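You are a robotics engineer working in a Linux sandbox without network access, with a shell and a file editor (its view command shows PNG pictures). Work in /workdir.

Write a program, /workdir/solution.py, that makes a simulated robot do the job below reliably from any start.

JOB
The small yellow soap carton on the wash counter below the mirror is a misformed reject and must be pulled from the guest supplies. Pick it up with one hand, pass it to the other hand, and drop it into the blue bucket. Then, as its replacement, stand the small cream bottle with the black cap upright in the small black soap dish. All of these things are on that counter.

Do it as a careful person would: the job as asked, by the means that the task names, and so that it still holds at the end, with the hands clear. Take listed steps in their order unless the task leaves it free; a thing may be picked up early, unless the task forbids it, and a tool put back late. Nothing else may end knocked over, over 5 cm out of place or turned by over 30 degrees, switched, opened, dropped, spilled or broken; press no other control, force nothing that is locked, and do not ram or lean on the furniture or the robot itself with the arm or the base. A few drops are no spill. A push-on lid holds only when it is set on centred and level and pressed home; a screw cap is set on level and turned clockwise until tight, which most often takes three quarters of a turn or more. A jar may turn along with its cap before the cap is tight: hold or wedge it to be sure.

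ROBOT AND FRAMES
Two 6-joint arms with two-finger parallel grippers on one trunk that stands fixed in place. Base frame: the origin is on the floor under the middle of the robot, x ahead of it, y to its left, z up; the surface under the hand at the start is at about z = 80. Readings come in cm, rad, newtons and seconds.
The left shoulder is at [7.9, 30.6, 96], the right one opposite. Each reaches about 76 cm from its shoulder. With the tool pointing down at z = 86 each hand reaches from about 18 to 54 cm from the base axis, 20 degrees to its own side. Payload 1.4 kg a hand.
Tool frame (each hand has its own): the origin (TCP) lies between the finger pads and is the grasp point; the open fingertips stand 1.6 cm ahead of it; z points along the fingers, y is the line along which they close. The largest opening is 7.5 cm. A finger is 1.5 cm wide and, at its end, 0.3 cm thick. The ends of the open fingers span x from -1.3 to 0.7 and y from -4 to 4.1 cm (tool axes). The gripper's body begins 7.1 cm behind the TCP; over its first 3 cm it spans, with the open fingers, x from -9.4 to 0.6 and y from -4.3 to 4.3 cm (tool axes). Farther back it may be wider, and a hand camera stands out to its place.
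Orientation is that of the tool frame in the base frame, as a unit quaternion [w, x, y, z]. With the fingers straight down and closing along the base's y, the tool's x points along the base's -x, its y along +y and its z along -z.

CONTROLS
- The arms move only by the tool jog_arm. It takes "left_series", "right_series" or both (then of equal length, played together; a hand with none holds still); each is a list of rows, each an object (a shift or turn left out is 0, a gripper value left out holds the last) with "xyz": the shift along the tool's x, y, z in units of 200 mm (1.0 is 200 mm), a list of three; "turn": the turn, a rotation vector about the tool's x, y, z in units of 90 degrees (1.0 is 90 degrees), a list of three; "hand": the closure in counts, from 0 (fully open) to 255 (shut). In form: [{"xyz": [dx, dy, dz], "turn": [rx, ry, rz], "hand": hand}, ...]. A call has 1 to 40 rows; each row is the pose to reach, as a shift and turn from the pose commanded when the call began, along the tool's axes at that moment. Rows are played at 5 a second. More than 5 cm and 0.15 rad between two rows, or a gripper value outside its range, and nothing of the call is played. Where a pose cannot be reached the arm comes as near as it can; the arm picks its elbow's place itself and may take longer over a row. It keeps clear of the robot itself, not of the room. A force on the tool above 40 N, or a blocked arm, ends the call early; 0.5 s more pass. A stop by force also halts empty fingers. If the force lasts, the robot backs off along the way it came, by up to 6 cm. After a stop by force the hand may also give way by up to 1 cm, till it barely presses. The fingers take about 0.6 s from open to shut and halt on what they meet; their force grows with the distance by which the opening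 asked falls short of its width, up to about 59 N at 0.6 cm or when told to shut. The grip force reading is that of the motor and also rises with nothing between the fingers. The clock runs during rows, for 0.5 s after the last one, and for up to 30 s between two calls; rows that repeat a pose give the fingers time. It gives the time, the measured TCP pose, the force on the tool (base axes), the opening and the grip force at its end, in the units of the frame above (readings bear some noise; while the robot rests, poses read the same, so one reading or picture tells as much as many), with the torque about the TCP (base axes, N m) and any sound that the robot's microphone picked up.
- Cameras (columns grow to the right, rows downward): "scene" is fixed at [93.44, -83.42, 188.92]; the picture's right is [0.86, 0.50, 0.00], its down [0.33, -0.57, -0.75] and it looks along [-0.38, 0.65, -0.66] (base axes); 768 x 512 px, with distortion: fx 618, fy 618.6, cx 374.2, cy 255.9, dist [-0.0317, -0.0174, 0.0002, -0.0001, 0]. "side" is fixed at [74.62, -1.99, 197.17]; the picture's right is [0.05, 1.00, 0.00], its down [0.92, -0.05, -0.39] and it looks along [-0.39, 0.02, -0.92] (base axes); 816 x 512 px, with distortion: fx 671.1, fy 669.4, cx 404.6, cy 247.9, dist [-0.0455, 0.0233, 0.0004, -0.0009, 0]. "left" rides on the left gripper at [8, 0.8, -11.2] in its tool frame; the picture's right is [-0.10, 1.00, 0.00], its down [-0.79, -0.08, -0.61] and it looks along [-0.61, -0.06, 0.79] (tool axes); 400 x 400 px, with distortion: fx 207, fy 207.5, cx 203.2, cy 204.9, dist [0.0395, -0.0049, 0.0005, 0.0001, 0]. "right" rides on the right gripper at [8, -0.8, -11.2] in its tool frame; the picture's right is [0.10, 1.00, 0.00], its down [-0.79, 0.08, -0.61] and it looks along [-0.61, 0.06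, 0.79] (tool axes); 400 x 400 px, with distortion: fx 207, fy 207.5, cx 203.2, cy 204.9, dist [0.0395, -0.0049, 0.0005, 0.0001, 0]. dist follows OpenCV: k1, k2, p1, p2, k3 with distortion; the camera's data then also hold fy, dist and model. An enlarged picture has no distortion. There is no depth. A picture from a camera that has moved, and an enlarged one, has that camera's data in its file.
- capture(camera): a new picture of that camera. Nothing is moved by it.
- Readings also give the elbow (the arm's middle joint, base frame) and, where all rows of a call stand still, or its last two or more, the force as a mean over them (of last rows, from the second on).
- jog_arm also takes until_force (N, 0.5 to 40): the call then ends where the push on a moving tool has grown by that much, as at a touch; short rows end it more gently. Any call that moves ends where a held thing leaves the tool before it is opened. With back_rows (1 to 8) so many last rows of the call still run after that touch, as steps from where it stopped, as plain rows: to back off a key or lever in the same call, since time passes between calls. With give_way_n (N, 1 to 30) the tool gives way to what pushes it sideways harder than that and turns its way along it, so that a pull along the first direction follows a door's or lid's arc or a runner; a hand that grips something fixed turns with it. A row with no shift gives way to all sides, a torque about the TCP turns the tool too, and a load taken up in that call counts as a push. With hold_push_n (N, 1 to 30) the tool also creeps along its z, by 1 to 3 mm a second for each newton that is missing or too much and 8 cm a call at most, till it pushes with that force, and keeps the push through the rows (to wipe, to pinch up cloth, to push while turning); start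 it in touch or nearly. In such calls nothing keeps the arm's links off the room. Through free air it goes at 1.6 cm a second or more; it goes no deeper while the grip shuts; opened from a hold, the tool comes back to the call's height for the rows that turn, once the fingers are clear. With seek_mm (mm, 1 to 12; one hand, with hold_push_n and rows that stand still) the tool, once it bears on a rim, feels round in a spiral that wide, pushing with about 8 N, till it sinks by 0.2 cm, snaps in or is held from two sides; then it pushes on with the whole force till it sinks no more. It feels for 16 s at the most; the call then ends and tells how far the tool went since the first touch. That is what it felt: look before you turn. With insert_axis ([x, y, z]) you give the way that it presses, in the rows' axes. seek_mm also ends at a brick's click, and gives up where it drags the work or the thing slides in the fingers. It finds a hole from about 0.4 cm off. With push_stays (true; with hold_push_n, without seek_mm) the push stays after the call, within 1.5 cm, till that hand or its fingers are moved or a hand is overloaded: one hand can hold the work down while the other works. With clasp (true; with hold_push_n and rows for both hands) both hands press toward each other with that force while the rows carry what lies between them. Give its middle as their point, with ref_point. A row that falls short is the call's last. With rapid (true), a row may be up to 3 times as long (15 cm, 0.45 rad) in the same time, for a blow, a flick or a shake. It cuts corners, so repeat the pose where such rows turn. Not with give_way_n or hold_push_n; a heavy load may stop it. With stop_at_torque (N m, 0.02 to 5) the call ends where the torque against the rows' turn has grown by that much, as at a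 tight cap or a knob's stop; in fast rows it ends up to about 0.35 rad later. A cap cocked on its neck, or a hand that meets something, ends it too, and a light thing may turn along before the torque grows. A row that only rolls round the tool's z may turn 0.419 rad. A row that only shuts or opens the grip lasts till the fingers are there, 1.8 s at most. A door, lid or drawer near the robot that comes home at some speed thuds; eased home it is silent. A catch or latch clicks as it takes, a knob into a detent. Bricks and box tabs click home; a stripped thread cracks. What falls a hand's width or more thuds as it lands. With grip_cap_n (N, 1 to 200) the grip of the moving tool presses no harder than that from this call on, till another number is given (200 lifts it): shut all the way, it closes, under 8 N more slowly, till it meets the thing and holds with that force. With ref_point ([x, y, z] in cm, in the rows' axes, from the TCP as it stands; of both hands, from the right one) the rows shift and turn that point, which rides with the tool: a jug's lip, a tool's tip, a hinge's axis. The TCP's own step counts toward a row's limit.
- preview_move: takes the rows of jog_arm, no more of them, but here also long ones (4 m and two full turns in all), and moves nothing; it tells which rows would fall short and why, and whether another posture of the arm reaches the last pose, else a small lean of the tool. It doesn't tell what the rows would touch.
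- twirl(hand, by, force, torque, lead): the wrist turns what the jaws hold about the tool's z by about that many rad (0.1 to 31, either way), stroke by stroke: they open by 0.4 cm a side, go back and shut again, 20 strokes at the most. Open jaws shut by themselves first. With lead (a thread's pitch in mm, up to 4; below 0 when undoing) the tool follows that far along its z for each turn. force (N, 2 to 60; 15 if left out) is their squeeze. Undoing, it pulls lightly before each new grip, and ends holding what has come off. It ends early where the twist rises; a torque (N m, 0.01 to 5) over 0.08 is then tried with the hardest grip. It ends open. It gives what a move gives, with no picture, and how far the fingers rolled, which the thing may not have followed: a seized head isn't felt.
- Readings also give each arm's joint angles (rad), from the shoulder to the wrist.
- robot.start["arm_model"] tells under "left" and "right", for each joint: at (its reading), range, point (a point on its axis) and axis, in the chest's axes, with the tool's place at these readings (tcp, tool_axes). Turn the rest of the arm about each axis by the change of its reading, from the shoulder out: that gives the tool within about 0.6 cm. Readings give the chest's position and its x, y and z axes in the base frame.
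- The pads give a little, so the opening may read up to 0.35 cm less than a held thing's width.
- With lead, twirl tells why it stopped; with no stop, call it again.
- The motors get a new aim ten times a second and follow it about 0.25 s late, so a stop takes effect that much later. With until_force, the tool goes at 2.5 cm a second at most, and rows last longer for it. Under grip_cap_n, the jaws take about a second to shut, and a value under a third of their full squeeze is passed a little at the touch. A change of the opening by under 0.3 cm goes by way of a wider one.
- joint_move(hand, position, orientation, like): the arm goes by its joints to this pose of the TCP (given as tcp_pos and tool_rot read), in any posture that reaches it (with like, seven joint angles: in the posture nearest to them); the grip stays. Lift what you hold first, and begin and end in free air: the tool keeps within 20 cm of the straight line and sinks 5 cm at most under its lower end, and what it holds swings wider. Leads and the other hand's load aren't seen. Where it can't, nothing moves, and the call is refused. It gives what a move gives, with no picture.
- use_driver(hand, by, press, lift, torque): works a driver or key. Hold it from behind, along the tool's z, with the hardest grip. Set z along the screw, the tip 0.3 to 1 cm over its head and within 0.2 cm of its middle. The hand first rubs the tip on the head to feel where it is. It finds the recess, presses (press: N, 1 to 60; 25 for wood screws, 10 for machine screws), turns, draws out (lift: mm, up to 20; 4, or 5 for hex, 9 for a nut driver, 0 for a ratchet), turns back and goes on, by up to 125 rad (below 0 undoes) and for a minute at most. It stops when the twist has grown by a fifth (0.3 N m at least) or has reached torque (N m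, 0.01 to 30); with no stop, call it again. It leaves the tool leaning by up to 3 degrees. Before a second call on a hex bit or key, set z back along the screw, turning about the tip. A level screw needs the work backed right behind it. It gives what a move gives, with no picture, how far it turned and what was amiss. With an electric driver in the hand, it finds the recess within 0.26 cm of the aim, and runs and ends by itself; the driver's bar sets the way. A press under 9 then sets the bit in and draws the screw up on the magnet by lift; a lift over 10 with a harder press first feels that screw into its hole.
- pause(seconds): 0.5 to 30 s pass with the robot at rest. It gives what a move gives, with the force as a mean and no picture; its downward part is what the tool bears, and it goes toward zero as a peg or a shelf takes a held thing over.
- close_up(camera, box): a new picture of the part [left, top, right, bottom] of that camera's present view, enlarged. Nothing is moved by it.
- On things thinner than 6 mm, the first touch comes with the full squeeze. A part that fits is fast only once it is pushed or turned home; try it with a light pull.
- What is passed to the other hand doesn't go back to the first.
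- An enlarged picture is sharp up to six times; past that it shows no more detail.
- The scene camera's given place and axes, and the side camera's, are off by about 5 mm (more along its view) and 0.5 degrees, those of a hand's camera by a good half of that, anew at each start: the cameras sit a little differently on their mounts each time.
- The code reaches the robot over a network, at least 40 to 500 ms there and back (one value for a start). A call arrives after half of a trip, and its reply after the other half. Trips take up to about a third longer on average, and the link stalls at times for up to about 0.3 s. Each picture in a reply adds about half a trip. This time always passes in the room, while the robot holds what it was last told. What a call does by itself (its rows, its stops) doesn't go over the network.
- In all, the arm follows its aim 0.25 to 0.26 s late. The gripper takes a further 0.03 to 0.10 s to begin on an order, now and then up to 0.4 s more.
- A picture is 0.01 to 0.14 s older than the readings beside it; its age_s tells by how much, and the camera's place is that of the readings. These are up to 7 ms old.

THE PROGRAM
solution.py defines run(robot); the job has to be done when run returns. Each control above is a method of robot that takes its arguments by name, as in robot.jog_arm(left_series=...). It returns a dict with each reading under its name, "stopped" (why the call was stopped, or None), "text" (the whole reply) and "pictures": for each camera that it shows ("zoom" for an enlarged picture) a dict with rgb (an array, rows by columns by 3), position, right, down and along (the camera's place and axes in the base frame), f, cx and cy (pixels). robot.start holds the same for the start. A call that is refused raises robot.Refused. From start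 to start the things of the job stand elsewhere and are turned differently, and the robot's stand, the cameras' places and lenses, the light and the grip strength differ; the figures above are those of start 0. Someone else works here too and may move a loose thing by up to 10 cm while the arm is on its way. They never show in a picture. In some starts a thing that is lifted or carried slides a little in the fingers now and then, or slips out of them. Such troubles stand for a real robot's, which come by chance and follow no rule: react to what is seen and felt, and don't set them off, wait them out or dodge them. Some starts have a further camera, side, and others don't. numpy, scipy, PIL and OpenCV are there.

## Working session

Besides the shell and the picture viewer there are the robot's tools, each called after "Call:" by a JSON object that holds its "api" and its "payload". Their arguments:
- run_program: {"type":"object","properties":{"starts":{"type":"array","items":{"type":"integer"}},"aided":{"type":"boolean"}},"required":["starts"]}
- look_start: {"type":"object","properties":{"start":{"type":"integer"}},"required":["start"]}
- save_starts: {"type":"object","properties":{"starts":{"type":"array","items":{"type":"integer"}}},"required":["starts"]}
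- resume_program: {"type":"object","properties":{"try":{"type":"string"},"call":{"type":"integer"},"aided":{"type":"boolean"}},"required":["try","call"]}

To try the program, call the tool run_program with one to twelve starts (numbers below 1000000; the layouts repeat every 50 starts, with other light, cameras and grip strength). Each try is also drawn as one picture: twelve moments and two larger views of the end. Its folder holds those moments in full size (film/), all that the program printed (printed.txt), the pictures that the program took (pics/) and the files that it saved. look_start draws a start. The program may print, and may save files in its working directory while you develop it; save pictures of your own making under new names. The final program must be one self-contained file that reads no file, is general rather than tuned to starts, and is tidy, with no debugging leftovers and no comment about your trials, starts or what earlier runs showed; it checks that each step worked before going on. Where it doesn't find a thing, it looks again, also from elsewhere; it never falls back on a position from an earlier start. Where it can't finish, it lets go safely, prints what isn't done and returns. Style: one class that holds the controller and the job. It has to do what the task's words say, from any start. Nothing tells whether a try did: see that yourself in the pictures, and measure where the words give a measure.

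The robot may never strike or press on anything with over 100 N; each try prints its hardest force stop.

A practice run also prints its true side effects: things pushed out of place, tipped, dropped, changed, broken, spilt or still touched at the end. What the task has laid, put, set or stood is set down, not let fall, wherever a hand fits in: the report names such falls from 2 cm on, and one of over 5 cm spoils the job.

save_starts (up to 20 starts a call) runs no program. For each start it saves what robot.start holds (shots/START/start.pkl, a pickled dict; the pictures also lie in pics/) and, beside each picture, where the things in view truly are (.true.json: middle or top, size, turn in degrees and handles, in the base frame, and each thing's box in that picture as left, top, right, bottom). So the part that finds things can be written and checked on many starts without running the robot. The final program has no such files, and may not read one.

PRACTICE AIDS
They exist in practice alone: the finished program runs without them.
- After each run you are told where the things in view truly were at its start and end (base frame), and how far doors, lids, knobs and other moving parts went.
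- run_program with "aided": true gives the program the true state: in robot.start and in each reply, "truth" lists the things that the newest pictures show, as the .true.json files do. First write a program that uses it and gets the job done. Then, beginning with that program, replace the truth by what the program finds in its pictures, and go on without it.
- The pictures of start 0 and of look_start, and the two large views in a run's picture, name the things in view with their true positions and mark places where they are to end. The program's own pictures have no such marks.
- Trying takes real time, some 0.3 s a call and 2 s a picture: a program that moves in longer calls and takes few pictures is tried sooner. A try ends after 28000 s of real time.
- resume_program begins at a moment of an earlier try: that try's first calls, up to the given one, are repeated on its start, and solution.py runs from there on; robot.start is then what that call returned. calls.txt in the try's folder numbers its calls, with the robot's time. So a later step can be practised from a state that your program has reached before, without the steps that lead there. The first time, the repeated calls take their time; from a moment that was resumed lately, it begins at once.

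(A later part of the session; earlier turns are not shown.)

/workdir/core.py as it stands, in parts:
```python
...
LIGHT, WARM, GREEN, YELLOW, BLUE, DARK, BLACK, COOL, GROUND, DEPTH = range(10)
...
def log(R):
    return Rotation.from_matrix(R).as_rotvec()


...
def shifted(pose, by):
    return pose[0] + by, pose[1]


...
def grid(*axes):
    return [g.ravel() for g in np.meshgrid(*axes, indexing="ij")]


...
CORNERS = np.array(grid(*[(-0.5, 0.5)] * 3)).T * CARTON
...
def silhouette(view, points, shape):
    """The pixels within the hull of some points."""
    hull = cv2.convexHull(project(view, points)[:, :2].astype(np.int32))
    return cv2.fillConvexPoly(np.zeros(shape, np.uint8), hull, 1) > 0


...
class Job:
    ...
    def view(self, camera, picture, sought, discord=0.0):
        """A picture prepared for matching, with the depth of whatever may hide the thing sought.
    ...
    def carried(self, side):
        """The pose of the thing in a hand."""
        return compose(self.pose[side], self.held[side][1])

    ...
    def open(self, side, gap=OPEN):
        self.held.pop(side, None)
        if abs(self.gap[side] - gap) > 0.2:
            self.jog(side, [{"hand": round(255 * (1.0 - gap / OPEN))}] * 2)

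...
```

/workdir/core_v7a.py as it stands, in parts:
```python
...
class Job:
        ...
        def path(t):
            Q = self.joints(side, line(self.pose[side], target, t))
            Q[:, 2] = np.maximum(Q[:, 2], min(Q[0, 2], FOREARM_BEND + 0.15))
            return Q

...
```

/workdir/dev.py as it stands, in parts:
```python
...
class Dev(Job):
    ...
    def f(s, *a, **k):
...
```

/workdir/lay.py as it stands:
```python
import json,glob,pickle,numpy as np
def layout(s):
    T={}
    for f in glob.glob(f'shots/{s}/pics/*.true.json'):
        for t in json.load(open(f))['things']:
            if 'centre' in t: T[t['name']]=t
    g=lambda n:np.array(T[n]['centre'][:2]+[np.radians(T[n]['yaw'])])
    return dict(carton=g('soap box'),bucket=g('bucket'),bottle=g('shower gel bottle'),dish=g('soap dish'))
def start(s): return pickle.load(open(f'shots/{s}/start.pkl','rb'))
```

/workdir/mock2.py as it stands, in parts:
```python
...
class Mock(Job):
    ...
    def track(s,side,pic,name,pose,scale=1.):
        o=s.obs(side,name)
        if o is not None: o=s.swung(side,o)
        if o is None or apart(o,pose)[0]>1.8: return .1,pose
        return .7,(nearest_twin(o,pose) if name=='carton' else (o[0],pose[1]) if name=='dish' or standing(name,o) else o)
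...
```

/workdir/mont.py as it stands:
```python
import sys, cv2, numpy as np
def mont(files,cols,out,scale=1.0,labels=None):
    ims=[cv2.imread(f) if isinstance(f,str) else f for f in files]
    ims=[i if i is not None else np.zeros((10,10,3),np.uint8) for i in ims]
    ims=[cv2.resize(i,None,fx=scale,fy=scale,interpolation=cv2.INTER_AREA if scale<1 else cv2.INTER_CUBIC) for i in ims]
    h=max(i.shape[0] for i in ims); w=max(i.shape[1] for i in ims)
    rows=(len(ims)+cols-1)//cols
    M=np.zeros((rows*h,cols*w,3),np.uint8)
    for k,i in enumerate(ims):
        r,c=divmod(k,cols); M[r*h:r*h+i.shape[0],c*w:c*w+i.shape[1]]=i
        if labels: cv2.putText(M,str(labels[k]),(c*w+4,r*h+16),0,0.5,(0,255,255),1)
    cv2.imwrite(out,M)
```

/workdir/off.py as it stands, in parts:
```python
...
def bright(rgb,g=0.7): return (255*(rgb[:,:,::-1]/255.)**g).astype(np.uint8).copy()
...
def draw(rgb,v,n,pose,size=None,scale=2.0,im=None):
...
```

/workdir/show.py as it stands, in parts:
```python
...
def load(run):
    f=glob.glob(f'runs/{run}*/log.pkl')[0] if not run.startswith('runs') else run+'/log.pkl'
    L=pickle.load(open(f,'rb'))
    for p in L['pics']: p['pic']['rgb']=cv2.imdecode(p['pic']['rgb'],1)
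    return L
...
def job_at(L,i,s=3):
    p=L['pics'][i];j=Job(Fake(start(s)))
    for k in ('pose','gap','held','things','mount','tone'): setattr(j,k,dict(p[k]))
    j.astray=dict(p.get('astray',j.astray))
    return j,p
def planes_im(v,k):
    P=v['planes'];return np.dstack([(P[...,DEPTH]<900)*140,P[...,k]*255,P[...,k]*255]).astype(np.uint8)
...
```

```bash
cd /workdir && sed -n 960,1400p core.py
```

```text
        try:
            reply = self.robot.jog_arm(**{side + "_series": rows}, **options)
        except self.robot.Refused as refusal:
            raise RuntimeError(f"the {side} arm refused to move: {refusal}") from refusal
        self.read(reply)
        if reply["stopped"]:
            self.drag[side] = np.zeros(6)
            self.read(self.robot.pause(seconds=1.5))
        for hand, (name, _) in list(self.held.items()):
            if self.gap[hand] < self.width[hand] - 0.45:
                self.way_out[hand] = self.pose[hand][0] + way_off(self.pose[hand], name == "bottle")
                self.lose(hand)
                raise RuntimeError(f"the {name} slipped out of the {hand} hand")
        if reply["stopped"]:
            raise RuntimeError(f"the {side} arm was stopped: {reply['stopped']}")

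    def lose(self, side):
        """Note that a thing has left a hand; unless the other hand holds it, it is somewhere below."""
        name, grip = self.held.pop(side)
        if OTHER[side] not in self.held:
            self.things[name] = np.r_[compose(self.pose[side], grip)[0][:2], rests(name, UPRIGHT)[0]], np.eye(3)
            self.lost.add(name)

    def carried(self, side):
        """The pose of the thing in a hand."""
        return compose(self.pose[side], self.held[side][1])

    def follow(self, side, path, pace):
        """Run an arm along a path of joint angles, at most so many cm a row, leading each joint by its friction."""
        for count in range(6, 300):
            Q = path(eased(count))
            (P, R), _ = forward(self.shoulder(side), Q)
            steps = np.linalg.norm(np.diff(P, axis=0), axis=1), 27.0 * np.linalg.norm(log(back(R[:-1]) @ R[1:]), axis=1)
            if np.max(steps) < pace:
                break
        else:
            raise RuntimeError(f"the {side} arm has no smooth way")
        lead = [self.drag[side]]
        for step in np.diff(Q, axis=0):
            lead.append(np.clip(lead[-1] + 4.0 * step, -PLAY, PLAY))
        self.drag[side] = lead[-1]
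        Q = Q + lead
        (P, R), _ = forward(self.shoulder(side), np.r_[Q, Q[-1:]])
        for i in range(0, len(P) - 1, 40):
            shifts = (P[i + 1:i + 41] - P[i]) @ R[i] / 20.0
            turns = log(R[i].T @ R[i + 1:i + 41]) / (np.pi / 2)
            self.jog(side, [{"xyz": s.tolist(), "turn": t.tolist()} for s, t in zip(shifts, turns)])

    def move(self, side, target):
        """Move slowly in a straight line."""
        self.follow(side, lambda t: inverse(self.shoulder(side), line(self.pose[side], target, t), nearest=True), 0.9)

    def settle(self, side, target):
        """Move in a straight line, then make up for what the joints' friction has left."""
        for _ in range(3):
            way, angle = apart(self.pose[side], target)
            if way < 0.25 and angle < 0.03:
                break
            self.move(side, target)

    def travel(self, side, target, upright=False):
        """Go to a pose on a curve that keeps clear of everything; upright keeps a held thing so, and low."""
        p, R = self.pose[side]
        if max(apart((p, R), target) * np.array([1.0, 20.0])) < 1.5:
            return
        start, end = self.joints(side, (p, R)), self.joints(side, target)
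        margin, skip = (4.0, ["dish"]) if upright else (6.0, [])

        def curve(t, bend):
            bulge = np.c_[3 * t * (1 - t) ** 2, 3 * t * t * (1 - t)] @ bend
            if upright:
                return self.joints(side, shifted(line((p, R), target, t), bulge[..., :3] * [12, 12, 0]))
            return start + t[:, None] * (end - start) + bulge

        t = np.linspace(0.0, 1.0, 24)
        mean, spread = np.zeros((2, 6)), np.full((2, 6), 0.6)
        least = min(self.room(side, np.array([start, end]), skip=skip).min() - 0.7, 2.0)
        for i in range(24):
            bends = mean + spread * self.rng.normal(size=(80, 2, 6))
            bends[0] = mean
            Q = curve(t, bends)
            room = self.room(side, Q, skip=skip)
            cost = np.linalg.norm(np.diff(Q, axis=1), axis=-1).sum(-1)
            cost += np.square(np.maximum(margin - room, 0.0)).mean(-1)
            cost += 3.0 * np.maximum(least + 0.5 - room.min(-1), 0.0)
            order = np.argsort(cost)
            if i >= 7 and room[order[0]].min() > least:
                break
            mean, spread = bends[order[:10]].mean(0), 1.25 * bends[order[:10]].std(0)
        else:
            raise RuntimeError(f"the {side} arm has no free way")
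        self.follow(side, lambda t: curve(t, bends[order[0]]), 1.4 if upright else 2.1 if side in self.held else 3.0)
        short = apart(self.pose[side], target)[0]
        if short > 3.5:
            raise RuntimeError(f"the {side} arm was held up on its way")
        if short > 0.6:
            self.move(side, target)

    def close_in(self, side, name, seen, grip, way, stages):
        """Bring a hand along a way to a grip in a thing's frame, looking at each stage; returns the thing's pose.

        An empty hand leans a little about the line of its jaws where that spares the arm a full stretch.
        """
        leans = np.linspace(-0.06, 0.06, 7) * (side not in self.held)

        def goal():
            p, R = shifted(compose(seen, grip), stage * way)
            R = R @ turn("y", leans)
            return p, R[(np.minimum(slack(self.joints(side, (p, R))), 1.5) - 8.0 * np.abs(leans)).argmax()]

        self.way_out[side] = compose(seen, grip)[0] + way
        for stage in stages:
            for _ in range(3):
                self.settle(side, goal())
                old, (score, seen) = seen, self.track(side, self.picture(side), name, seen)
                if score < SURE[name] - 0.03 or apart(old, seen)[0] > 2.0:
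                    self.miss(side, name)
                shift, angle = apart(self.pose[side], goal())
                if shift < 0.45 and angle < 0.08:
                    break
        if shift > 0.8:
            raise RuntimeError(f"the {side} hand did not get to its place")
        return seen

    def withdraw(self, side):
        """Back off from close work, drawing in toward the shoulder where the arm would else be overstretched."""
        if side in self.way_out:
            p, R = self.way_out.pop(side), self.pose[side][1]
            P = p + np.arange(8.0)[:, None] * turn("z", bearing(self.shoulder(side) - p))[:, 0]
            self.move(side, (P[np.minimum(slack(self.joints(side, (P, R[None].repeat(8, 0)))), 0.5).argmax()], R))

    def park(self, side):
        self.withdraw(side)
        self.travel(side, self.station(side, *PARK[side]))

    def open(self, side, gap=OPEN):
        self.held.pop(side, None)
        if abs(self.gap[side] - gap) > 0.2:
            self.jog(side, [{"hand": round(255 * (1.0 - gap / OPEN))}] * 2)

    def grasp(self, side, name, pose, width):
        """Shut a hand on a thing seen at a pose and check that it holds it; returns whether squarely by that width."""
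        p, R = compose(invert(self.pose[side]), pose)
        skew = 0.0
        if not standing(name, pose):   # the fingers turn it square to themselves
            across = R @ (R[1] * (CARTON == width if name == "carton" else [1, 1, 0]))
            axis = np.cross(across / np.linalg.norm(across), [0.0, 1.0, 0.0])
            skew = np.arcsin(min(np.linalg.norm(axis), 1.0))
            R = exp(axis / np.sinc(skew / np.pi)) @ R
        self.jog(side, [{"hand": 255}] * 4, grip_cap_n=GRIP_FORCE)
        if not width - 0.6 < self.gap[side] < width + max(0.4, 3.5 * skew):
            raise RuntimeError(f"the {side} hand shut to {self.gap[side]:.1f} cm on the {name}")
        self.held[side] = name, (p * [1, 0, 1], R)
        self.width[side] = self.gap[side]
        self.things.pop(name, None)
        self.lost.discard(name)
        return skew < ASKEW and self.gap[side] < width + 0.3

    def release(self, side, tool, rest):
        """Lower a hand to a pose at which what it holds rests on something, let go and back off."""
        name = self.held[side][0]
        self.move(side, shifted(tool, -0.5 * UP))
        self.things[name] = rest
        self.way_out[side] = self.pose[side][0] + way_off(tool, standing(name, rest))
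        self.open(side)
        self.withdraw(side)

    # ---- the job ----

    def prepare(self):
        earlier = {side: self.picture(side) for side in HANDS}
        self.park("right")
        self.calibrate("right", earlier["right"])
        self.edge = np.mean([counter_edge(self.view(camera, self.picture(camera), "bucket")) for camera in self.fixed])
        self.require("bucket")
        self.park("left")
        self.calibrate("left", earlier["left"])
        self.ready = True

    def stand_off(self, side, pose):
        """A pose drawn back along the fingers till it has room for the arm's readings to be off."""
        steps = np.arange(0.0, 10.0, 1.5)
        P = pose[0] - steps[:, None] * pose[1][:, 2]
        room = self.room(side, self.joints(side, (P, pose[1][None].repeat(len(P), 0))))
        i = (np.minimum(room, 4.5) - 0.1 * steps).argmax()
        return (P[i], pose[1]), room[i]

    def hover(self, wanted):
        """Bring a hand before a thing, or before what is in its way; returns both, the thing's pose, grip and way."""
        for looks in range(5):
            side, name = self.choose(wanted)
            planned = self.things[name]
            self.park(OTHER[side])
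            self.open(side, self.opening(name))
            tool, way, room = self.best_grip(side, name)
            place, room_there = (shifted(tool, way), room) if looks else self.stand_off(side, shifted(tool, way))
            if room_there < 0.0:
                self.lost.add(name)
                raise RuntimeError(f"the {side} hand cannot get at the {name}")
            self.travel(side, place)
            self.survey([other for other in self.things if other != name])
            seen = self.sight(side, name)
            offset = self.things[name][0] - planned[0]
            if sideways(self.things[name], planned) > 4.5:   # then it is the thing that has moved
                offset = offset * UP
            offset = self.align(side, offset)
            self.things[name] = shifted(self.things[name], -offset)
            grip = compose(invert(planned), tool)
            tool = compose(self.things[name], grip)
            shift, angle = apart(self.pose[side], shifted(tool, way))
            if shift < 2.5 and angle < 0.2 and self.grip_room(side, name, tool, way) > np.clip(room - 0.5, 0.0, 1.5):
                return side, name, shifted(seen, -offset), grip, way
        self.lost.add(name)
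        raise RuntimeError(f"the {side} hand is not sure where the {name} is")

    def pick(self, wanted):
        """Pick a thing up from the counter, or first what is in its way."""
        side, name, seen, grip, way = self.hover(wanted)
        if self.discarded and side == "right" and self.in_dish():
            return
        rest = self.things[name]
        lying = name == "bottle" and not standing(name, rest)
        seen = self.close_in(side, name, seen, grip, way, (1.0,) if lying else (0.45, 0.0))
        if lying:
            self.settle(side, compose(seen, grip))
        self.lost.add(name)   # until it is held: fingers that miss may push it
        if name == "carton":
            square = self.grasp(side, name, seen, CARTON[np.abs(grip[1][:, 1]).argmax()])
        else:
            square = self.grasp(side, name, (seen[0], rest[1]), 2 * DRUMS[name][0])
        tool = self.pose[side]
        self.way_out[side] = tool[0] + (4.0 if standing(name, rest) else 6.0) * UP
        self.withdraw(side)
        self.offers = 0
        slid, swung = self.inspect(side)
        if name == "carton" and not square and not swung:
            self.set_down(side)
        elif (slid or swung) and self.regrips < 3:
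            self.regrips += 1
            if name == "bottle":   # the carton goes all the way back, so that the counter lays it flat again
                lowest = [thing_balls(name, pose)[:, 2].min() for pose in (seen, self.carried(side))]
                tool = shifted(self.pose[side], (lowest[0] - lowest[1]) * UP)
            self.release(side, tool, rest)
            raise RuntimeError(f"the {name} slid in the fingers")

    def set_down(self, side):
        """Leave a held thing on a free spot of the counter."""
        name, grip = self.held[side]
        rest = self.free_spot(side)
        upright = standing(name, rest) and standing(name, compose(self.pose[side], grip))
        self.travel(side, shifted(compose(rest, invert(grip)), 3.0 * UP), upright)
        self.inspect(side)
        self.release(side, compose(rest, invert(self.held[side][1])), rest)

    def hand_over(self):
        """Pass the carton from the right hand to the left."""
        self.offers += 1
        self.park("left")
        give, take = self.meeting("right")
        self.travel("right", give)
        if any(self.inspect("right")):
            raise RuntimeError("the carton slid in the fingers")
        self.open("left", TAKING_GAP)
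        tool = compose(self.carried("right"), take)
        way = -TAKING_WAY * tool[1][:, 2]
        self.travel("left", shifted(tool, way))
        seen = self.offered("left", self.picture("left"))
        offset = self.align("left", seen[0] - self.carried("right")[0])
        seen = self.close_in("left", "carton", shifted(seen, -offset), take, way, (1.0, 0.4, 0.0))
        self.grasp("left", "carton", seen, CARTON[2])
        del self.way_out["left"]
        self.way_out["right"] = self.pose["right"][0] - 6.0 * self.pose["right"][1][:, 2]
        self.passed = True
        self.open("right")

    def drop(self):
        """Let the carton fall into the bucket from the left hand."""
        self.park("right")
        self.inspect("left")
        self.require("bucket")
        for lowest in (22.0, 14.0):
            self.travel("left", self.over_bucket("left", lowest))
            self.survey(["bucket"])
        if sideways(self.carried("left"), self.things["bucket"]) > 7.5:
            raise RuntimeError("the left hand did not get over the bucket")
        self.jog("left", [{}])
        self.heard = ""
        self.lose("left")
        self.open("left")
        self.park("left")
        if "thud" not in self.heard or "carton" in self.survey():
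            raise RuntimeError("the carton may have missed the bucket")
        del self.things["carton"]
        self.discarded = True

    def carry_to_dish(self):
        """Carry the bottle low until the dish is in full view; returns the dish as seen, and the bottle's seat."""
        seat = (DISH_FLOOR - DRUMS["dish"][2] + DRUMS["bottle"][2]) * UP
        spins = turn("z", np.arange(72) * np.pi / 36)
        height = np.clip((self.carried("right")[0] - self.things["dish"][0] - seat)[2], 3.5, 5.0) * UP
        for _ in range(6):
            planned = self.things["dish"]
            P, R = tools = compose((planned[0] + seat, spins), invert(self.held["right"][1]))
            away = way_off(tools, True)
            offset = (self.carried("right")[0] - planned[0]) * [1, 1, 0]
            far = np.linalg.norm(offset) > 12.0   # then stop short of the rim, in case the bottle slides on the way
            stop = P + height + (9.0 * offset / np.linalg.norm(offset) if far else away * [0.5, 0.5, 0.0])
            joints = [self.joints("right", (places, R)) for places in (stop, P + height, P, P + away)]
            room = np.min([self.room("right", q, OPEN, ("dish", "bottle", "counter")) for q in joints], 0)
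            i = (np.minimum(room, 5.0) - np.linalg.norm(log(self.pose["right"][1].T @ R), axis=1)).argmax()
            if room[i] < 0.3:
                self.set_down("right")
                raise RuntimeError("the right hand cannot get at the dish with this grip")
            self.travel("right", (stop[i], R[i]), upright=True)
            self.inspect("right")
            if far:
                self.survey(["dish"])
                continue
            seen = self.sight("right", "dish", 10.0)
            if apart(planned, seen)[0] < 3.5:
                return seen, (seat, spins[i])
        raise RuntimeError("the dish is not where it was")

    def stand_bottle(self):
        """Set the held bottle down in the dish, and check that it stands there."""
        dish, seated = self.carry_to_dish()

        def tool():
            return compose((compose(dish, seated)[0], seated[1]), invert(self.held["right"][1]))

        dish = self.close_in("right", "dish", dish, compose(invert(dish), tool()), 3.0 * UP, (0.45,))
        self.inspect("right")
        self.release("right", tool(), compose(self.things["dish"], seated))
        if not self.in_dish():
            raise RuntimeError("the bottle does not stand in the dish")

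    def in_dish(self):
        """Whether the right hand's camera shows the bottle standing in the dish; that ends the job."""
        if self.over_dish("bottle"):
            bottle, dish = self.sight("right", "bottle"), self.sight("right", "dish")
            beyond, beside, _ = np.abs((bottle[0] - dish[0]) @ turn("z", bearing(self.pose["right"][1][:, 2])))
            self.placed = standing("bottle", bottle) and beyond < 4.2 and beside < 2.2
        return self.placed

    def step(self):
        """Do the next part of the job."""
        if not self.ready:
            self.prepare()
        elif self.held:
            side, (name, grip) = next(iter(self.held.items()))
            capped = max(grip[1][[0, 2], 2]) < -0.3   # the bottle's cap is up when the hand leans as it should
            if name == "carton" and side == "right" and self.offers < 3:
                self.hand_over()
            elif name == "carton" and self.passed:
                self.drop()
            elif side == "right" and self.discarded and capped and ("dish" not in self.lost or self.survey(["dish"])):
                self.stand_bottle()
            else:
                self.set_down(side)
        elif self.discarded:
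            if "dish" in self.lost or "dish" not in self.things:
                self.require("dish")
            self.require("bottle")
            self.pick("bottle")
        elif self.find("carton"):
            self.pick("carton")
        elif self.passed and sideways(self.things["carton"], self.things["bucket"]) < 13.0:
            del self.things["carton"]
            self.discarded = True
        else:
            raise LookupError("the carton is nowhere to be seen")

    def recover(self):
        """Free the hands from close work."""
        for side in list(self.way_out):
            if side not in self.held:
                self.open(side, TAKING_GAP if self.held and side == "left" else OPEN)
            self.withdraw(side)

    def finish(self):
        """Leave nothing in the hands, take them clear, and tell what is not done."""
        for side in ("right", "left", "right", "left"):
            try:
                self.recover()
                if side in self.held:
                    self.set_down(side)
                self.park(side)
            except RuntimeError as trouble:
                print("While clearing up:", trouble)
        for done, what in ((self.passed, "pass the carton to the other hand"),
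                           (self.discarded, "drop the carton into the bucket"),
                           (self.placed, "stand the bottle in the soap dish")):
            if not done:
                print("Not done:", what)

    def run(self):
        setbacks = 0
        for _ in range(30):
            try:
                self.recover()
                self.step()
            except RuntimeError as trouble:
                print("Setback:", trouble)
                setbacks += 1
            except LookupError as trouble:
                print("Giving up:", trouble)
                break
            if self.placed or setbacks > 11:
                break
        self.finish()


def run(robot):
    Job(robot).run()
```

```bash
cd /workdir && cat t_y4.py show.py dev.py mk.sh
```

```text
"""replay whole hand-over picture sequences with offered() + track, several seeds; compare with wide-search reference"""
from show import *
import os
from multiprocessing import Pool
def one(run):
    L=load('runs/'+run);P=L['pics']
    I=[i for i,p in enumerate(P) if p['cam']=='left' and 'right' in p['held'] and 'left' not in p['held'] and any(f['index']==i and f['name']=='carton' for f in L['fits'])]
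    seqs=[]
    for i in I:
        if seqs and i==seqs[-1][-1]+1 and P[i]['t']-P[i-1]['t']<8: seqs[-1].append(i)
        else: seqs.append([i])
    out=[]
    for seq in seqs[-1:]:
        for seed in range(3):
            sc=[];ps=[]
            for k,i in enumerate(seq):
                j,p=job_at(L,i);j.rng=np.random.default_rng(seed*100+k)
                if k==0:
                    try: seen=j.offered('left',p['pic'])
                    except RuntimeError: sc.append(0);break
                    s=j.track('left',p['pic'],'carton',seen)[0]
                else: s,seen=j.track('left',p['pic'],'carton',seen)
                sc.append(s);ps.append(seen[0])
            R=j.pose['left'][1]
            out.append(f'{sc[0]:.2f}/{min(sc):.2f}/{sc[-1]:.2f} d{((ps[-1]-ps[0])@R)[2]:+.1f}' if ps else 'none')
    return run,out
if __name__=='__main__':
    runs=sorted(r for r in os.listdir('runs') if any(r.startswith(a) for a in sys.argv[1].split(',')))
    with Pool(2) as pool:
        for run,out in pool.imap(one,runs): print(run,' | '.join(out))
from off import *
import glob
def load(run):
    f=glob.glob(f'runs/{run}*/log.pkl')[0] if not run.startswith('runs') else run+'/log.pkl'
    L=pickle.load(open(f,'rb'))
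    for p in L['pics']: p['pic']['rgb']=cv2.imdecode(p['pic']['rgb'],1)
    return L
def show(L,idx,cols=4,size=380,out='v/m1.png',crop=None):
    ims=[];lab=[]
    for i in idx:
        p=L['pics'][i];rgb=p['pic']['rgb'];sc=size/rgb.shape[1]*(400/crop if crop else 1)
        im=cv2.resize(bright(rgb),None,fx=sc,fy=sc,interpolation=cv2.INTER_CUBIC);t=f'#{i} {p["cam"]} t{p["t"]:.0f}'
        best={}
        for f in L['fits']:
            if f['index']==i and f['score']>best.get(f['name'],dict(score=-9))['score']: best[f['name']]=f
        for f in best.values(): draw(rgb,f['lens'],f['name'],f['pose'],None,sc,im);t+=f' {f["name"][:3]}{f["score"]:.2f}'
        if crop: x=int((200-crop/2)*sc);im=im[0:size,x:x+size]
        ims.append(im);lab.append(t)
    mont(ims,cols,out,1,lab)
def job_at(L,i,s=3):
    p=L['pics'][i];j=Job(Fake(start(s)))
    for k in ('pose','gap','held','things','mount','tone'): setattr(j,k,dict(p[k]))
    j.astray=dict(p.get('astray',j.astray))
    return j,p
def planes_im(v,k):
    P=v['planes'];return np.dstack([(P[...,DEPTH]<900)*140,P[...,k]*255,P[...,k]*255]).astype(np.uint8)
if __name__=='__main__':
    L=load(sys.argv[1]);idx=[]
    for a in sys.argv[2].split(','):
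        idx+=list(range(int(a.split('-')[0]),int(a.split('-')[-1])+1))
    if 'hand' in sys.argv: idx=[i for i in idx if i<len(L['pics']) and L['pics'][i]['cam'] in SIGN]
    show(L,idx,5 if len(idx)>8 else min(4,len(idx)),300 if len(idx)>8 else 380,crop=280 if 'crop' in sys.argv else None)


# ---------------- development tail ----------------
import pickle, time, traceback
np.set_printoptions(precision=2, suppress=True, linewidth=200)
NAMES = {'carton': 'soap box', 'bottle': 'shower gel bottle', 'dish': 'soap dish', 'bucket': 'bucket'}
OPTS = dict()


class Dev(Job):
    def __init__(s, robot):
        s.last = robot.start; s.t = 0; s.pics = []; s.fits = []; s.truth = None; s.fmax = 0
        super().__init__(robot)
        if OPTS.get('noside') and 'side' in s.fixed: s.fixed.remove('side')
        jog = robot.jog_arm
        def spy(**k):
            r = jog(**k); s.t = r['time_s']; s.last = r
            extra = {a: b for a, b in r.items() if not any(a.endswith(e) for e in ('_pos', '_rot', '_force', '_moment', '_width', 'angles', '_elbow', 'pictures', 'text', 'time_s', 'position', 'axes', 'truth', 'z of', 'mean force', 'so far')) and b}
            F = max(np.linalg.norm(r[h + '_wrist_force']) for h in HANDS); s.fmax = max(s.fmax, F)
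            if F > 13: s.say('  FORCE', r['left_wrist_force'], r['right_wrist_force'])
            if extra: s.say('  reply', extra.get('stopped'), extra.get('heard'), r['left_gripper_width'], r['right_gripper_width'])
            return r
        close = robot.close_up
        def spy2(**k):
            r = close(**k); s.truth = r.get('truth'); return r
        class R: pass
        s.robot = R(); s.robot.jog_arm = spy; s.robot.close_up = spy2; s.robot.Refused = robot.Refused; s.robot.start = robot.start
        s.robot.pause = robot.pause

    def say(s, *a): s.lines.append(f'{s.t:6.1f} ' + ' '.join(str(x) for x in a))
    lines = []

    def picture(s, camera):
        p = super().picture(camera)
        s.pics.append(dict(cam=camera, pic=p, t=s.t, pose=dict(s.pose), gap=dict(s.gap), held=dict(s.held), things=dict(s.things), mount=dict(s.mount), tone=dict(s.tone), lost=set(s.lost), edge=s.edge, astray=dict(s.astray), truth=s.truth))
        p['index'] = len(s.pics) - 1
        return p

    def view(s, camera, picture, sought, *a):
        v = super().view(camera, picture, sought, *a); v['index'] = picture['index']; return v

    def note(s, view, name, r, how):
        if r[1] is None: s.say(f'  {how} #{view["index"]} {view["camera"]} {name} none'); return
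        s.fits.append(dict(index=view['index'], name=name, score=r[0], pose=r[1], how=how, lens={k: v for k, v in view.items() if k != 'planes'}))
        T = [t for t in s.pics[view['index']]['truth'] or [] if t['name'] == NAMES.get(name) and 'centre' in t]
        err = r[2][0] - T[0]['centre'] if T else ''
        s.say(f'  {how} #{view["index"]} {view["camera"]} {name} {r[0]:.2f}', r[2][0], 'err', err, 'swing', np.degrees(log(r[1][1] @ r[2][1].T)).round(1))

    depth = 0
    def detect(s, view, name, *a):
        s.depth += 1; r = super().detect(view, name, *a); s.depth -= 1; s.note(view, name, r[0] if r else (0, None, None), 'detect'); return r

    def fit(s, view, name, *a, **k):
        r = super().fit(view, name, *a, **k)
        if not s.depth: s.note(view, name, r, 'fit')
        return r

    def move(s, side, target, *a, **k):
        import sys
        if sys._getframe(1).f_code.co_name == 'travel': s.say('  short %.1f' % apart(s.pose[side], target)[0])
        try: super().move(side, target, *a, **k)
        finally: s.say('  move', side, 'at', s.pose[side][0], 'off', s.pose[side][0] - target[0], '%.1f' % np.degrees(apart(s.pose[side], target)[1]), 'F', np.array(s.last[side + '_wrist_force']))


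def topple(s):
    """Practice only: skip the carton, and let go of the bottle while it leans, so that it falls."""
    s.prepare(); s.passed = s.discarded = True; s.survey(); s.require('bottle')
    while 'right' not in s.held:
        try: s.recover(); s.require('bottle'); s.pick('bottle')
        except RuntimeError: pass
    rng = np.random.default_rng(int(s.things['dish'][0][0] * 100))
    g = s.held['right'][1]
    for k in range(999):
        u = rng.uniform(0.1, 0.6); P = (1 - u) * s.pose['right'][0] + u * s.things['dish'][0]; P[2] = 85.0; P[0] = np.clip(P[0], 52, 57)
        if OPTS['topple'] == 2: P = s.things['dish'][0] + np.r_[rng.uniform(-3, 3, 2), 5.2]
        elif np.linalg.norm((P - s.things['carton'][0])[:2]) < 12 and k < 500: continue
        R = exp(0.5 * turn('z', rng.uniform(0, 6.3))[:, 0]) @ turn('z', rng.uniform(0, 6.3))
        tool = compose((P, R), invert(g))
        if s.room('right', s.joints('right', tool), OPEN, ('bottle', 'counter')) > 2: break
    try:
        s.travel('right', shifted(tool, 2.5 * UP), True); s.move('right', tool)
        s.jog('right', [{'hand': 0}] * 4)
    except RuntimeError: pass
    s.held = {}; s.lost.add('bottle'); s.things['bottle'] = P, np.eye(3)
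    s.way_out['right'] = s.pose['right'][0] + way_off(s.pose['right'], True); s.say('TOPPLED')


def skewtest(s):
    """Practice only: shut the jaws on the carton askew and see what it does."""
    s.prepare(); s.survey()
    yaw = lambda: [(t['centre'], t['yaw'], t['tilt']) for t in s.truth if t['name'] == 'soap box']
    for wide, skew in ((0, 0.4), (0, 0.55), (1, 0.22), (0, 0.7)):
        def grips():
            p, R = s.things['carton']
            sign, k, pitch = grid((-1.0, 1.0), (-skew, skew), (0.8,))
            u = R.T[wide] * sign[:, None]
            behind = np.maximum(0.5 * CARTON[wide] - 2.0, 0.0) + 0.25 * np.cos(pitch) + 0.9 * np.sin(pitch)
            height = 1.6 * np.cos(pitch) + 0.6 * np.sin(pitch) + 0.2 - 0.85
            back_ = turn('z', bearing(u) + k)[..., 0]
            near = np.maximum(0.5 * CARTON[wide] - 2.0, 0.0) * 0.5
            return (p - near * u - (behind - 2 * near)[:, None] * back_ + height[:, None] * UP, tool_frame(bearing(u) + k, pitch)), 0 * k
        s.carton_grips = grips
        try:
            s.recover(); s.lost.add('carton'); s.require('carton')
            for _ in range(2):
                planned = s.things['carton']; tool, way, room = s.best_grip('right', 'carton')
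                if room < 0: raise RuntimeError('no room')
                s.travel('right', shifted(tool, way)); seen = s.sight('right', 'carton')
            grip = compose(invert(planned), tool)
            seen = s.close_in('right', 'carton', seen, grip, way, (0.45, 0.0))
            before = yaw(); s.jog('right', [{'hand': 255}] * 4, grip_cap_n=GRIP_FORCE); s.picture('right')
            print(wide, skew, 'heading %.0f' % np.degrees(bearing(s.pose['right'][1][:, 2])), before, 'gap', s.gap['right'], yaw())
            low = s.pose['right']; s.move('right', shifted(low, 3 * UP)); s.picture('right'); print('   lifted', s.gap['right'], yaw())
            s.move('right', low); s.open('right'); s.withdraw('right')
        except RuntimeError as e: print(wide, skew, e)


def wrap(name):
    def f(s, *a, **k):
        if name != 'recover': s.say(name, *[x if isinstance(x, (str, float)) else (x[0], 'z', x[1][:, 2]) if isinstance(x, tuple) and len(x) == 2 and hasattr(x[1], 'shape') else '' for x in a])
        try: r = getattr(Job, name)(s, *a, **k)
        except RuntimeError as e:
            if not hasattr(e, 'said'): e.said = 1; s.say('!!', e)
            raise
        if name in ('grasp', 'open'): s.say('  gap', s.gap)
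        if name == 'inspect':
            T = [t for t in s.truth or [] if t['name'] == NAMES[s.held[a[0]][0]] and 'centre' in t]
            s.say('  grip', s.held[a[0]][1][0], np.degrees(log(s.held[a[0]][1][1])).round(0), 'true', (T[0]['centre'] - s.pose[a[0]][0]) @ s.pose[a[0]][1] if T else '', 'tilt', T[0]['tilt'] if T else '')
        if name == 'align': s.say('  astray', s.astray)
        if name == 'calibrate': s.say('  mount', s.mount[a[0]])
        return r
    setattr(Dev, name, f)
for n in 'align find pick set_down release hand_over drop stand_bottle travel grasp open inspect calibrate close_in recover'.split(): wrap(n)


def run(robot):
    j = Dev(robot)
    try:
        if OPTS.get('topple'): topple(j)
        if OPTS.get('skew'): skewtest(j)
        else: j.run()
    except Exception: print(traceback.format_exc()[-600:])
    finally:
        open('trace.txt', 'w').write('\n'.join(j.lines) + '\n')
        for p in j.pics: p['pic'] = dict(p['pic'], rgb=cv2.imencode('.png', p['pic']['rgb'])[1])
        pickle.dump(dict(pics=j.pics, fits=j.fits), open('log.pkl', 'wb'))
        print('END', j.t, 'passed', j.passed, 'discarded', j.discarded, 'placed', j.placed, 'pics', len(j.pics), 'F %.0f' % j.fmax)
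#!/bin/bash
# ./mk.sh dev [opts] | final
if [ "$1" = final ]; then cp core.py solution.py; else cat core.py dev.py | sed "s/^OPTS = dict()/OPTS = dict($2)/" > solution.py; fi
python -c "import solution"
```

```bash
cd /workdir && export OMP_NUM_THREADS=1 OPENBLAS_NUM_THREADS=1 && cat > t_y5.py <<'E'
from show import *
ims=[];lab=[]
for run,i in (('035_start188',17),('035_start188',20),('034_start86',24)):
    L=load('runs/'+run);j,p=job_at(L,i)
    v=j.view('left',p['pic'],'carton',0.0)
    best=[f for f in L['fits'] if f['index']==i and f['name']=='carton'][-1]
    im=cv2.resize(bright(p['pic']['rgb']),None,fx=2,fy=2,interpolation=cv2.INTER_CUBIC)
    draw(p['pic']['rgb'],best['lens'],'carton',best['pose'],None,2,im)
    ims.append(im[80:480,200:600]);lab.append(f'{run} {i} {best["score"]:.2f}')
    im=cv2.resize(planes_im(v,YELLOW).astype(np.uint8),None,fx=2,fy=2,interpolation=cv2.INTER_CUBIC)
    ims.append(im[80:480,200:600]);lab.append('yellow')
mont(ims,4,'v/m1.png',1,lab)
E
python t_y5.py; cat off.py
```

```text
import importlib, core, pickle, time, sys
from core import *
SIGN=HANDS
from lay import layout, start
from mont import mont
np.set_printoptions(precision=2,suppress=True,linewidth=200)
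def bright(rgb,g=0.7): return (255*(rgb[:,:,::-1]/255.)**g).astype(np.uint8).copy()
class Fake:
    def __init__(s,st): s.start=st
def undist(p):
    K=np.array([[p['f'],0,p['cx']],[0,p['fy'],p['cy']],[0,0,1]]);K2=K.copy();K2[1,1]=p['f']
    q=dict(p);q['rgb']=cv2.undistort(p['rgb'],K,p['dist'],None,K2);return q
def draw(rgb,v,n,pose,size=None,scale=2.0,im=None):
    if im is None: im=cv2.resize(bright(rgb),None,fx=scale,fy=scale,interpolation=cv2.INTER_CUBIC)
    for part in parts(v,n,pose[1]):
        at,_=outline(project(v,pose[0][None,None]+part[0]@pose[1].T),28,64)
        for u in (at[0,:,:2]+0.5)*scale-0.5: cv2.circle(im,(int(round(u[0])),int(round(u[1]))),1,(0,0,255),-1)
    if size is None: return im
    h=int(size*scale/2); c=np.clip(((project(v,pose[0])[:2]+0.5)*scale).astype(int),0,im.shape[1::-1])
    im=cv2.copyMakeBorder(im,h,h,h,h,0)
    return im[c[1]:c[1]+2*h,c[0]:c[0]+2*h]
NAMES={'carton':'soap box','bottle':'shower gel bottle','dish':'soap dish','bucket':'bucket'}
def true_pose(truth,n):
    for t in truth or []:
        if t['name']==NAMES[n] and 'centre' in t: return np.array(t['centre'])+[0,0,0.15*(n=='bottle')+0.05*(n=='carton')],turn('z',np.radians(t['yaw']))
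```

View /workdir/v/m1.png

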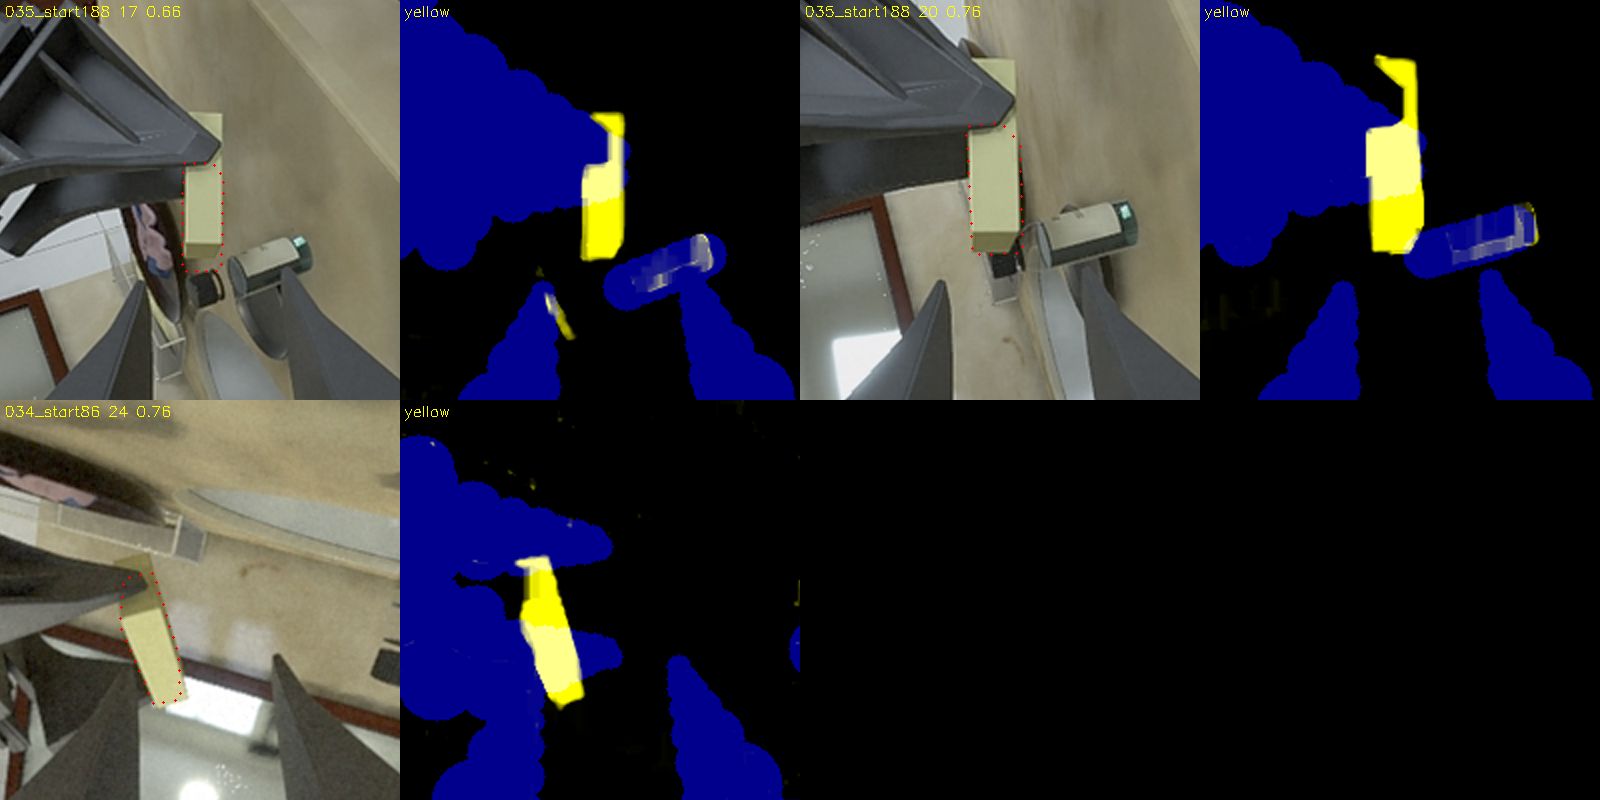

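```bash
cd /workdir && pkill -f mock2.py; export OMP_NUM_THREADS=1 OPENBLAS_NUM_THREADS=1 MALLOC_TRIM_THRESHOLD_=1000000000 MALLOC_MMAP_THRESHOLD_=1000000000 && cat > t_y6.py <<'E'
"""collect candidates of the first hand-over look: score, leftover yellow, offset; with the reference from the last look"""
from show import *
import os
from multiprocessing import Pool
def leftover(view,pose):
    Y=view['planes'][...,YELLOW]
    inner,outer=[silhouette(view,pose[0]+(CORNERS+g*np.sign(CORNERS))@pose[1].T,Y.shape) for g in (0.25,2.5)]
    return 1-Y[inner].sum()/(Y[outer].sum()+1)
def one(run):
    L=load('runs/'+run);P=L['pics']
    I=[i for i,p in enumerate(P) if p['cam']=='left' and 'right' in p['held'] and 'left' not in p['held'] and any(f['index']==i and f['name']=='carton' for f in L['fits'])]
    seqs=[]
    for i in I:
        if seqs and i==seqs[-1][-1]+1 and P[i]['t']-P[i-1]['t']<8: seqs[-1].append(i)
        else: seqs.append([i])
    out=[]
    for seq in seqs:
        i=seq[0];j,p=job_at(L,i)
        last=[f for f in L['fits'] if f['index']==seq[-1] and f['name']=='carton'][-1]
        ast=lambda q:q.get('astray',{'left':np.zeros(3)})['left']
        ref=last['pose'][0]+ast(P[seq[-1]])-ast(p)
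        read,lens=j.carried('right'),j.lens('left',p['pic'])
        view=j.view('left',p['pic'],'carton')
        C=[]
        across,down=grid((0.0,-2.0,2.0,-4.0,4.0),(0.0,-2.0,2.0))
        for sh in np.c_[across,down]@lens['axes'].T[:2]:
            s,seen=j.track('left',p['pic'],'carton',shifted(read,sh),2.0);C.append((0,s,leftover(view,seen),seen))
        for top in sorted(C,key=lambda c:-c[1]+c[2])[:1]+sorted(C,key=lambda c:-c[1])[:1]:
            ray=top[3][0]-lens['position'];ray/=np.linalg.norm(ray)
            for d in np.arange(-3,4.6,1.5):
                s,seen=j.track('left',p['pic'],'carton',(top[3][0]+d*ray,read[1]),1.5);C.append((1,s,leftover(view,seen),seen))
        out.append(dict(run=run,i=i,n=len(seq),ref=ref,refscore=last['score'],read=read,lens=lens,C=C,ast=p.get('astray')))
    return out
if __name__=='__main__':
    runs=sorted(r for r in os.listdir('runs') if any(r.startswith(a) for a in sys.argv[1].split(',')) and os.path.exists(f'runs/{r}/log.pkl'))
    with Pool(2) as pool: R=sum(pool.map(one,runs,1),[])
    pickle.dump(R,open('v/y6.pkl','wb'));print(len(R))
E
time python t_y6.py 019,022,028,029,030,033,034,035
```

```text
84
real	3m42.441s
user	6m36.986s
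sys	0m1.115s
```

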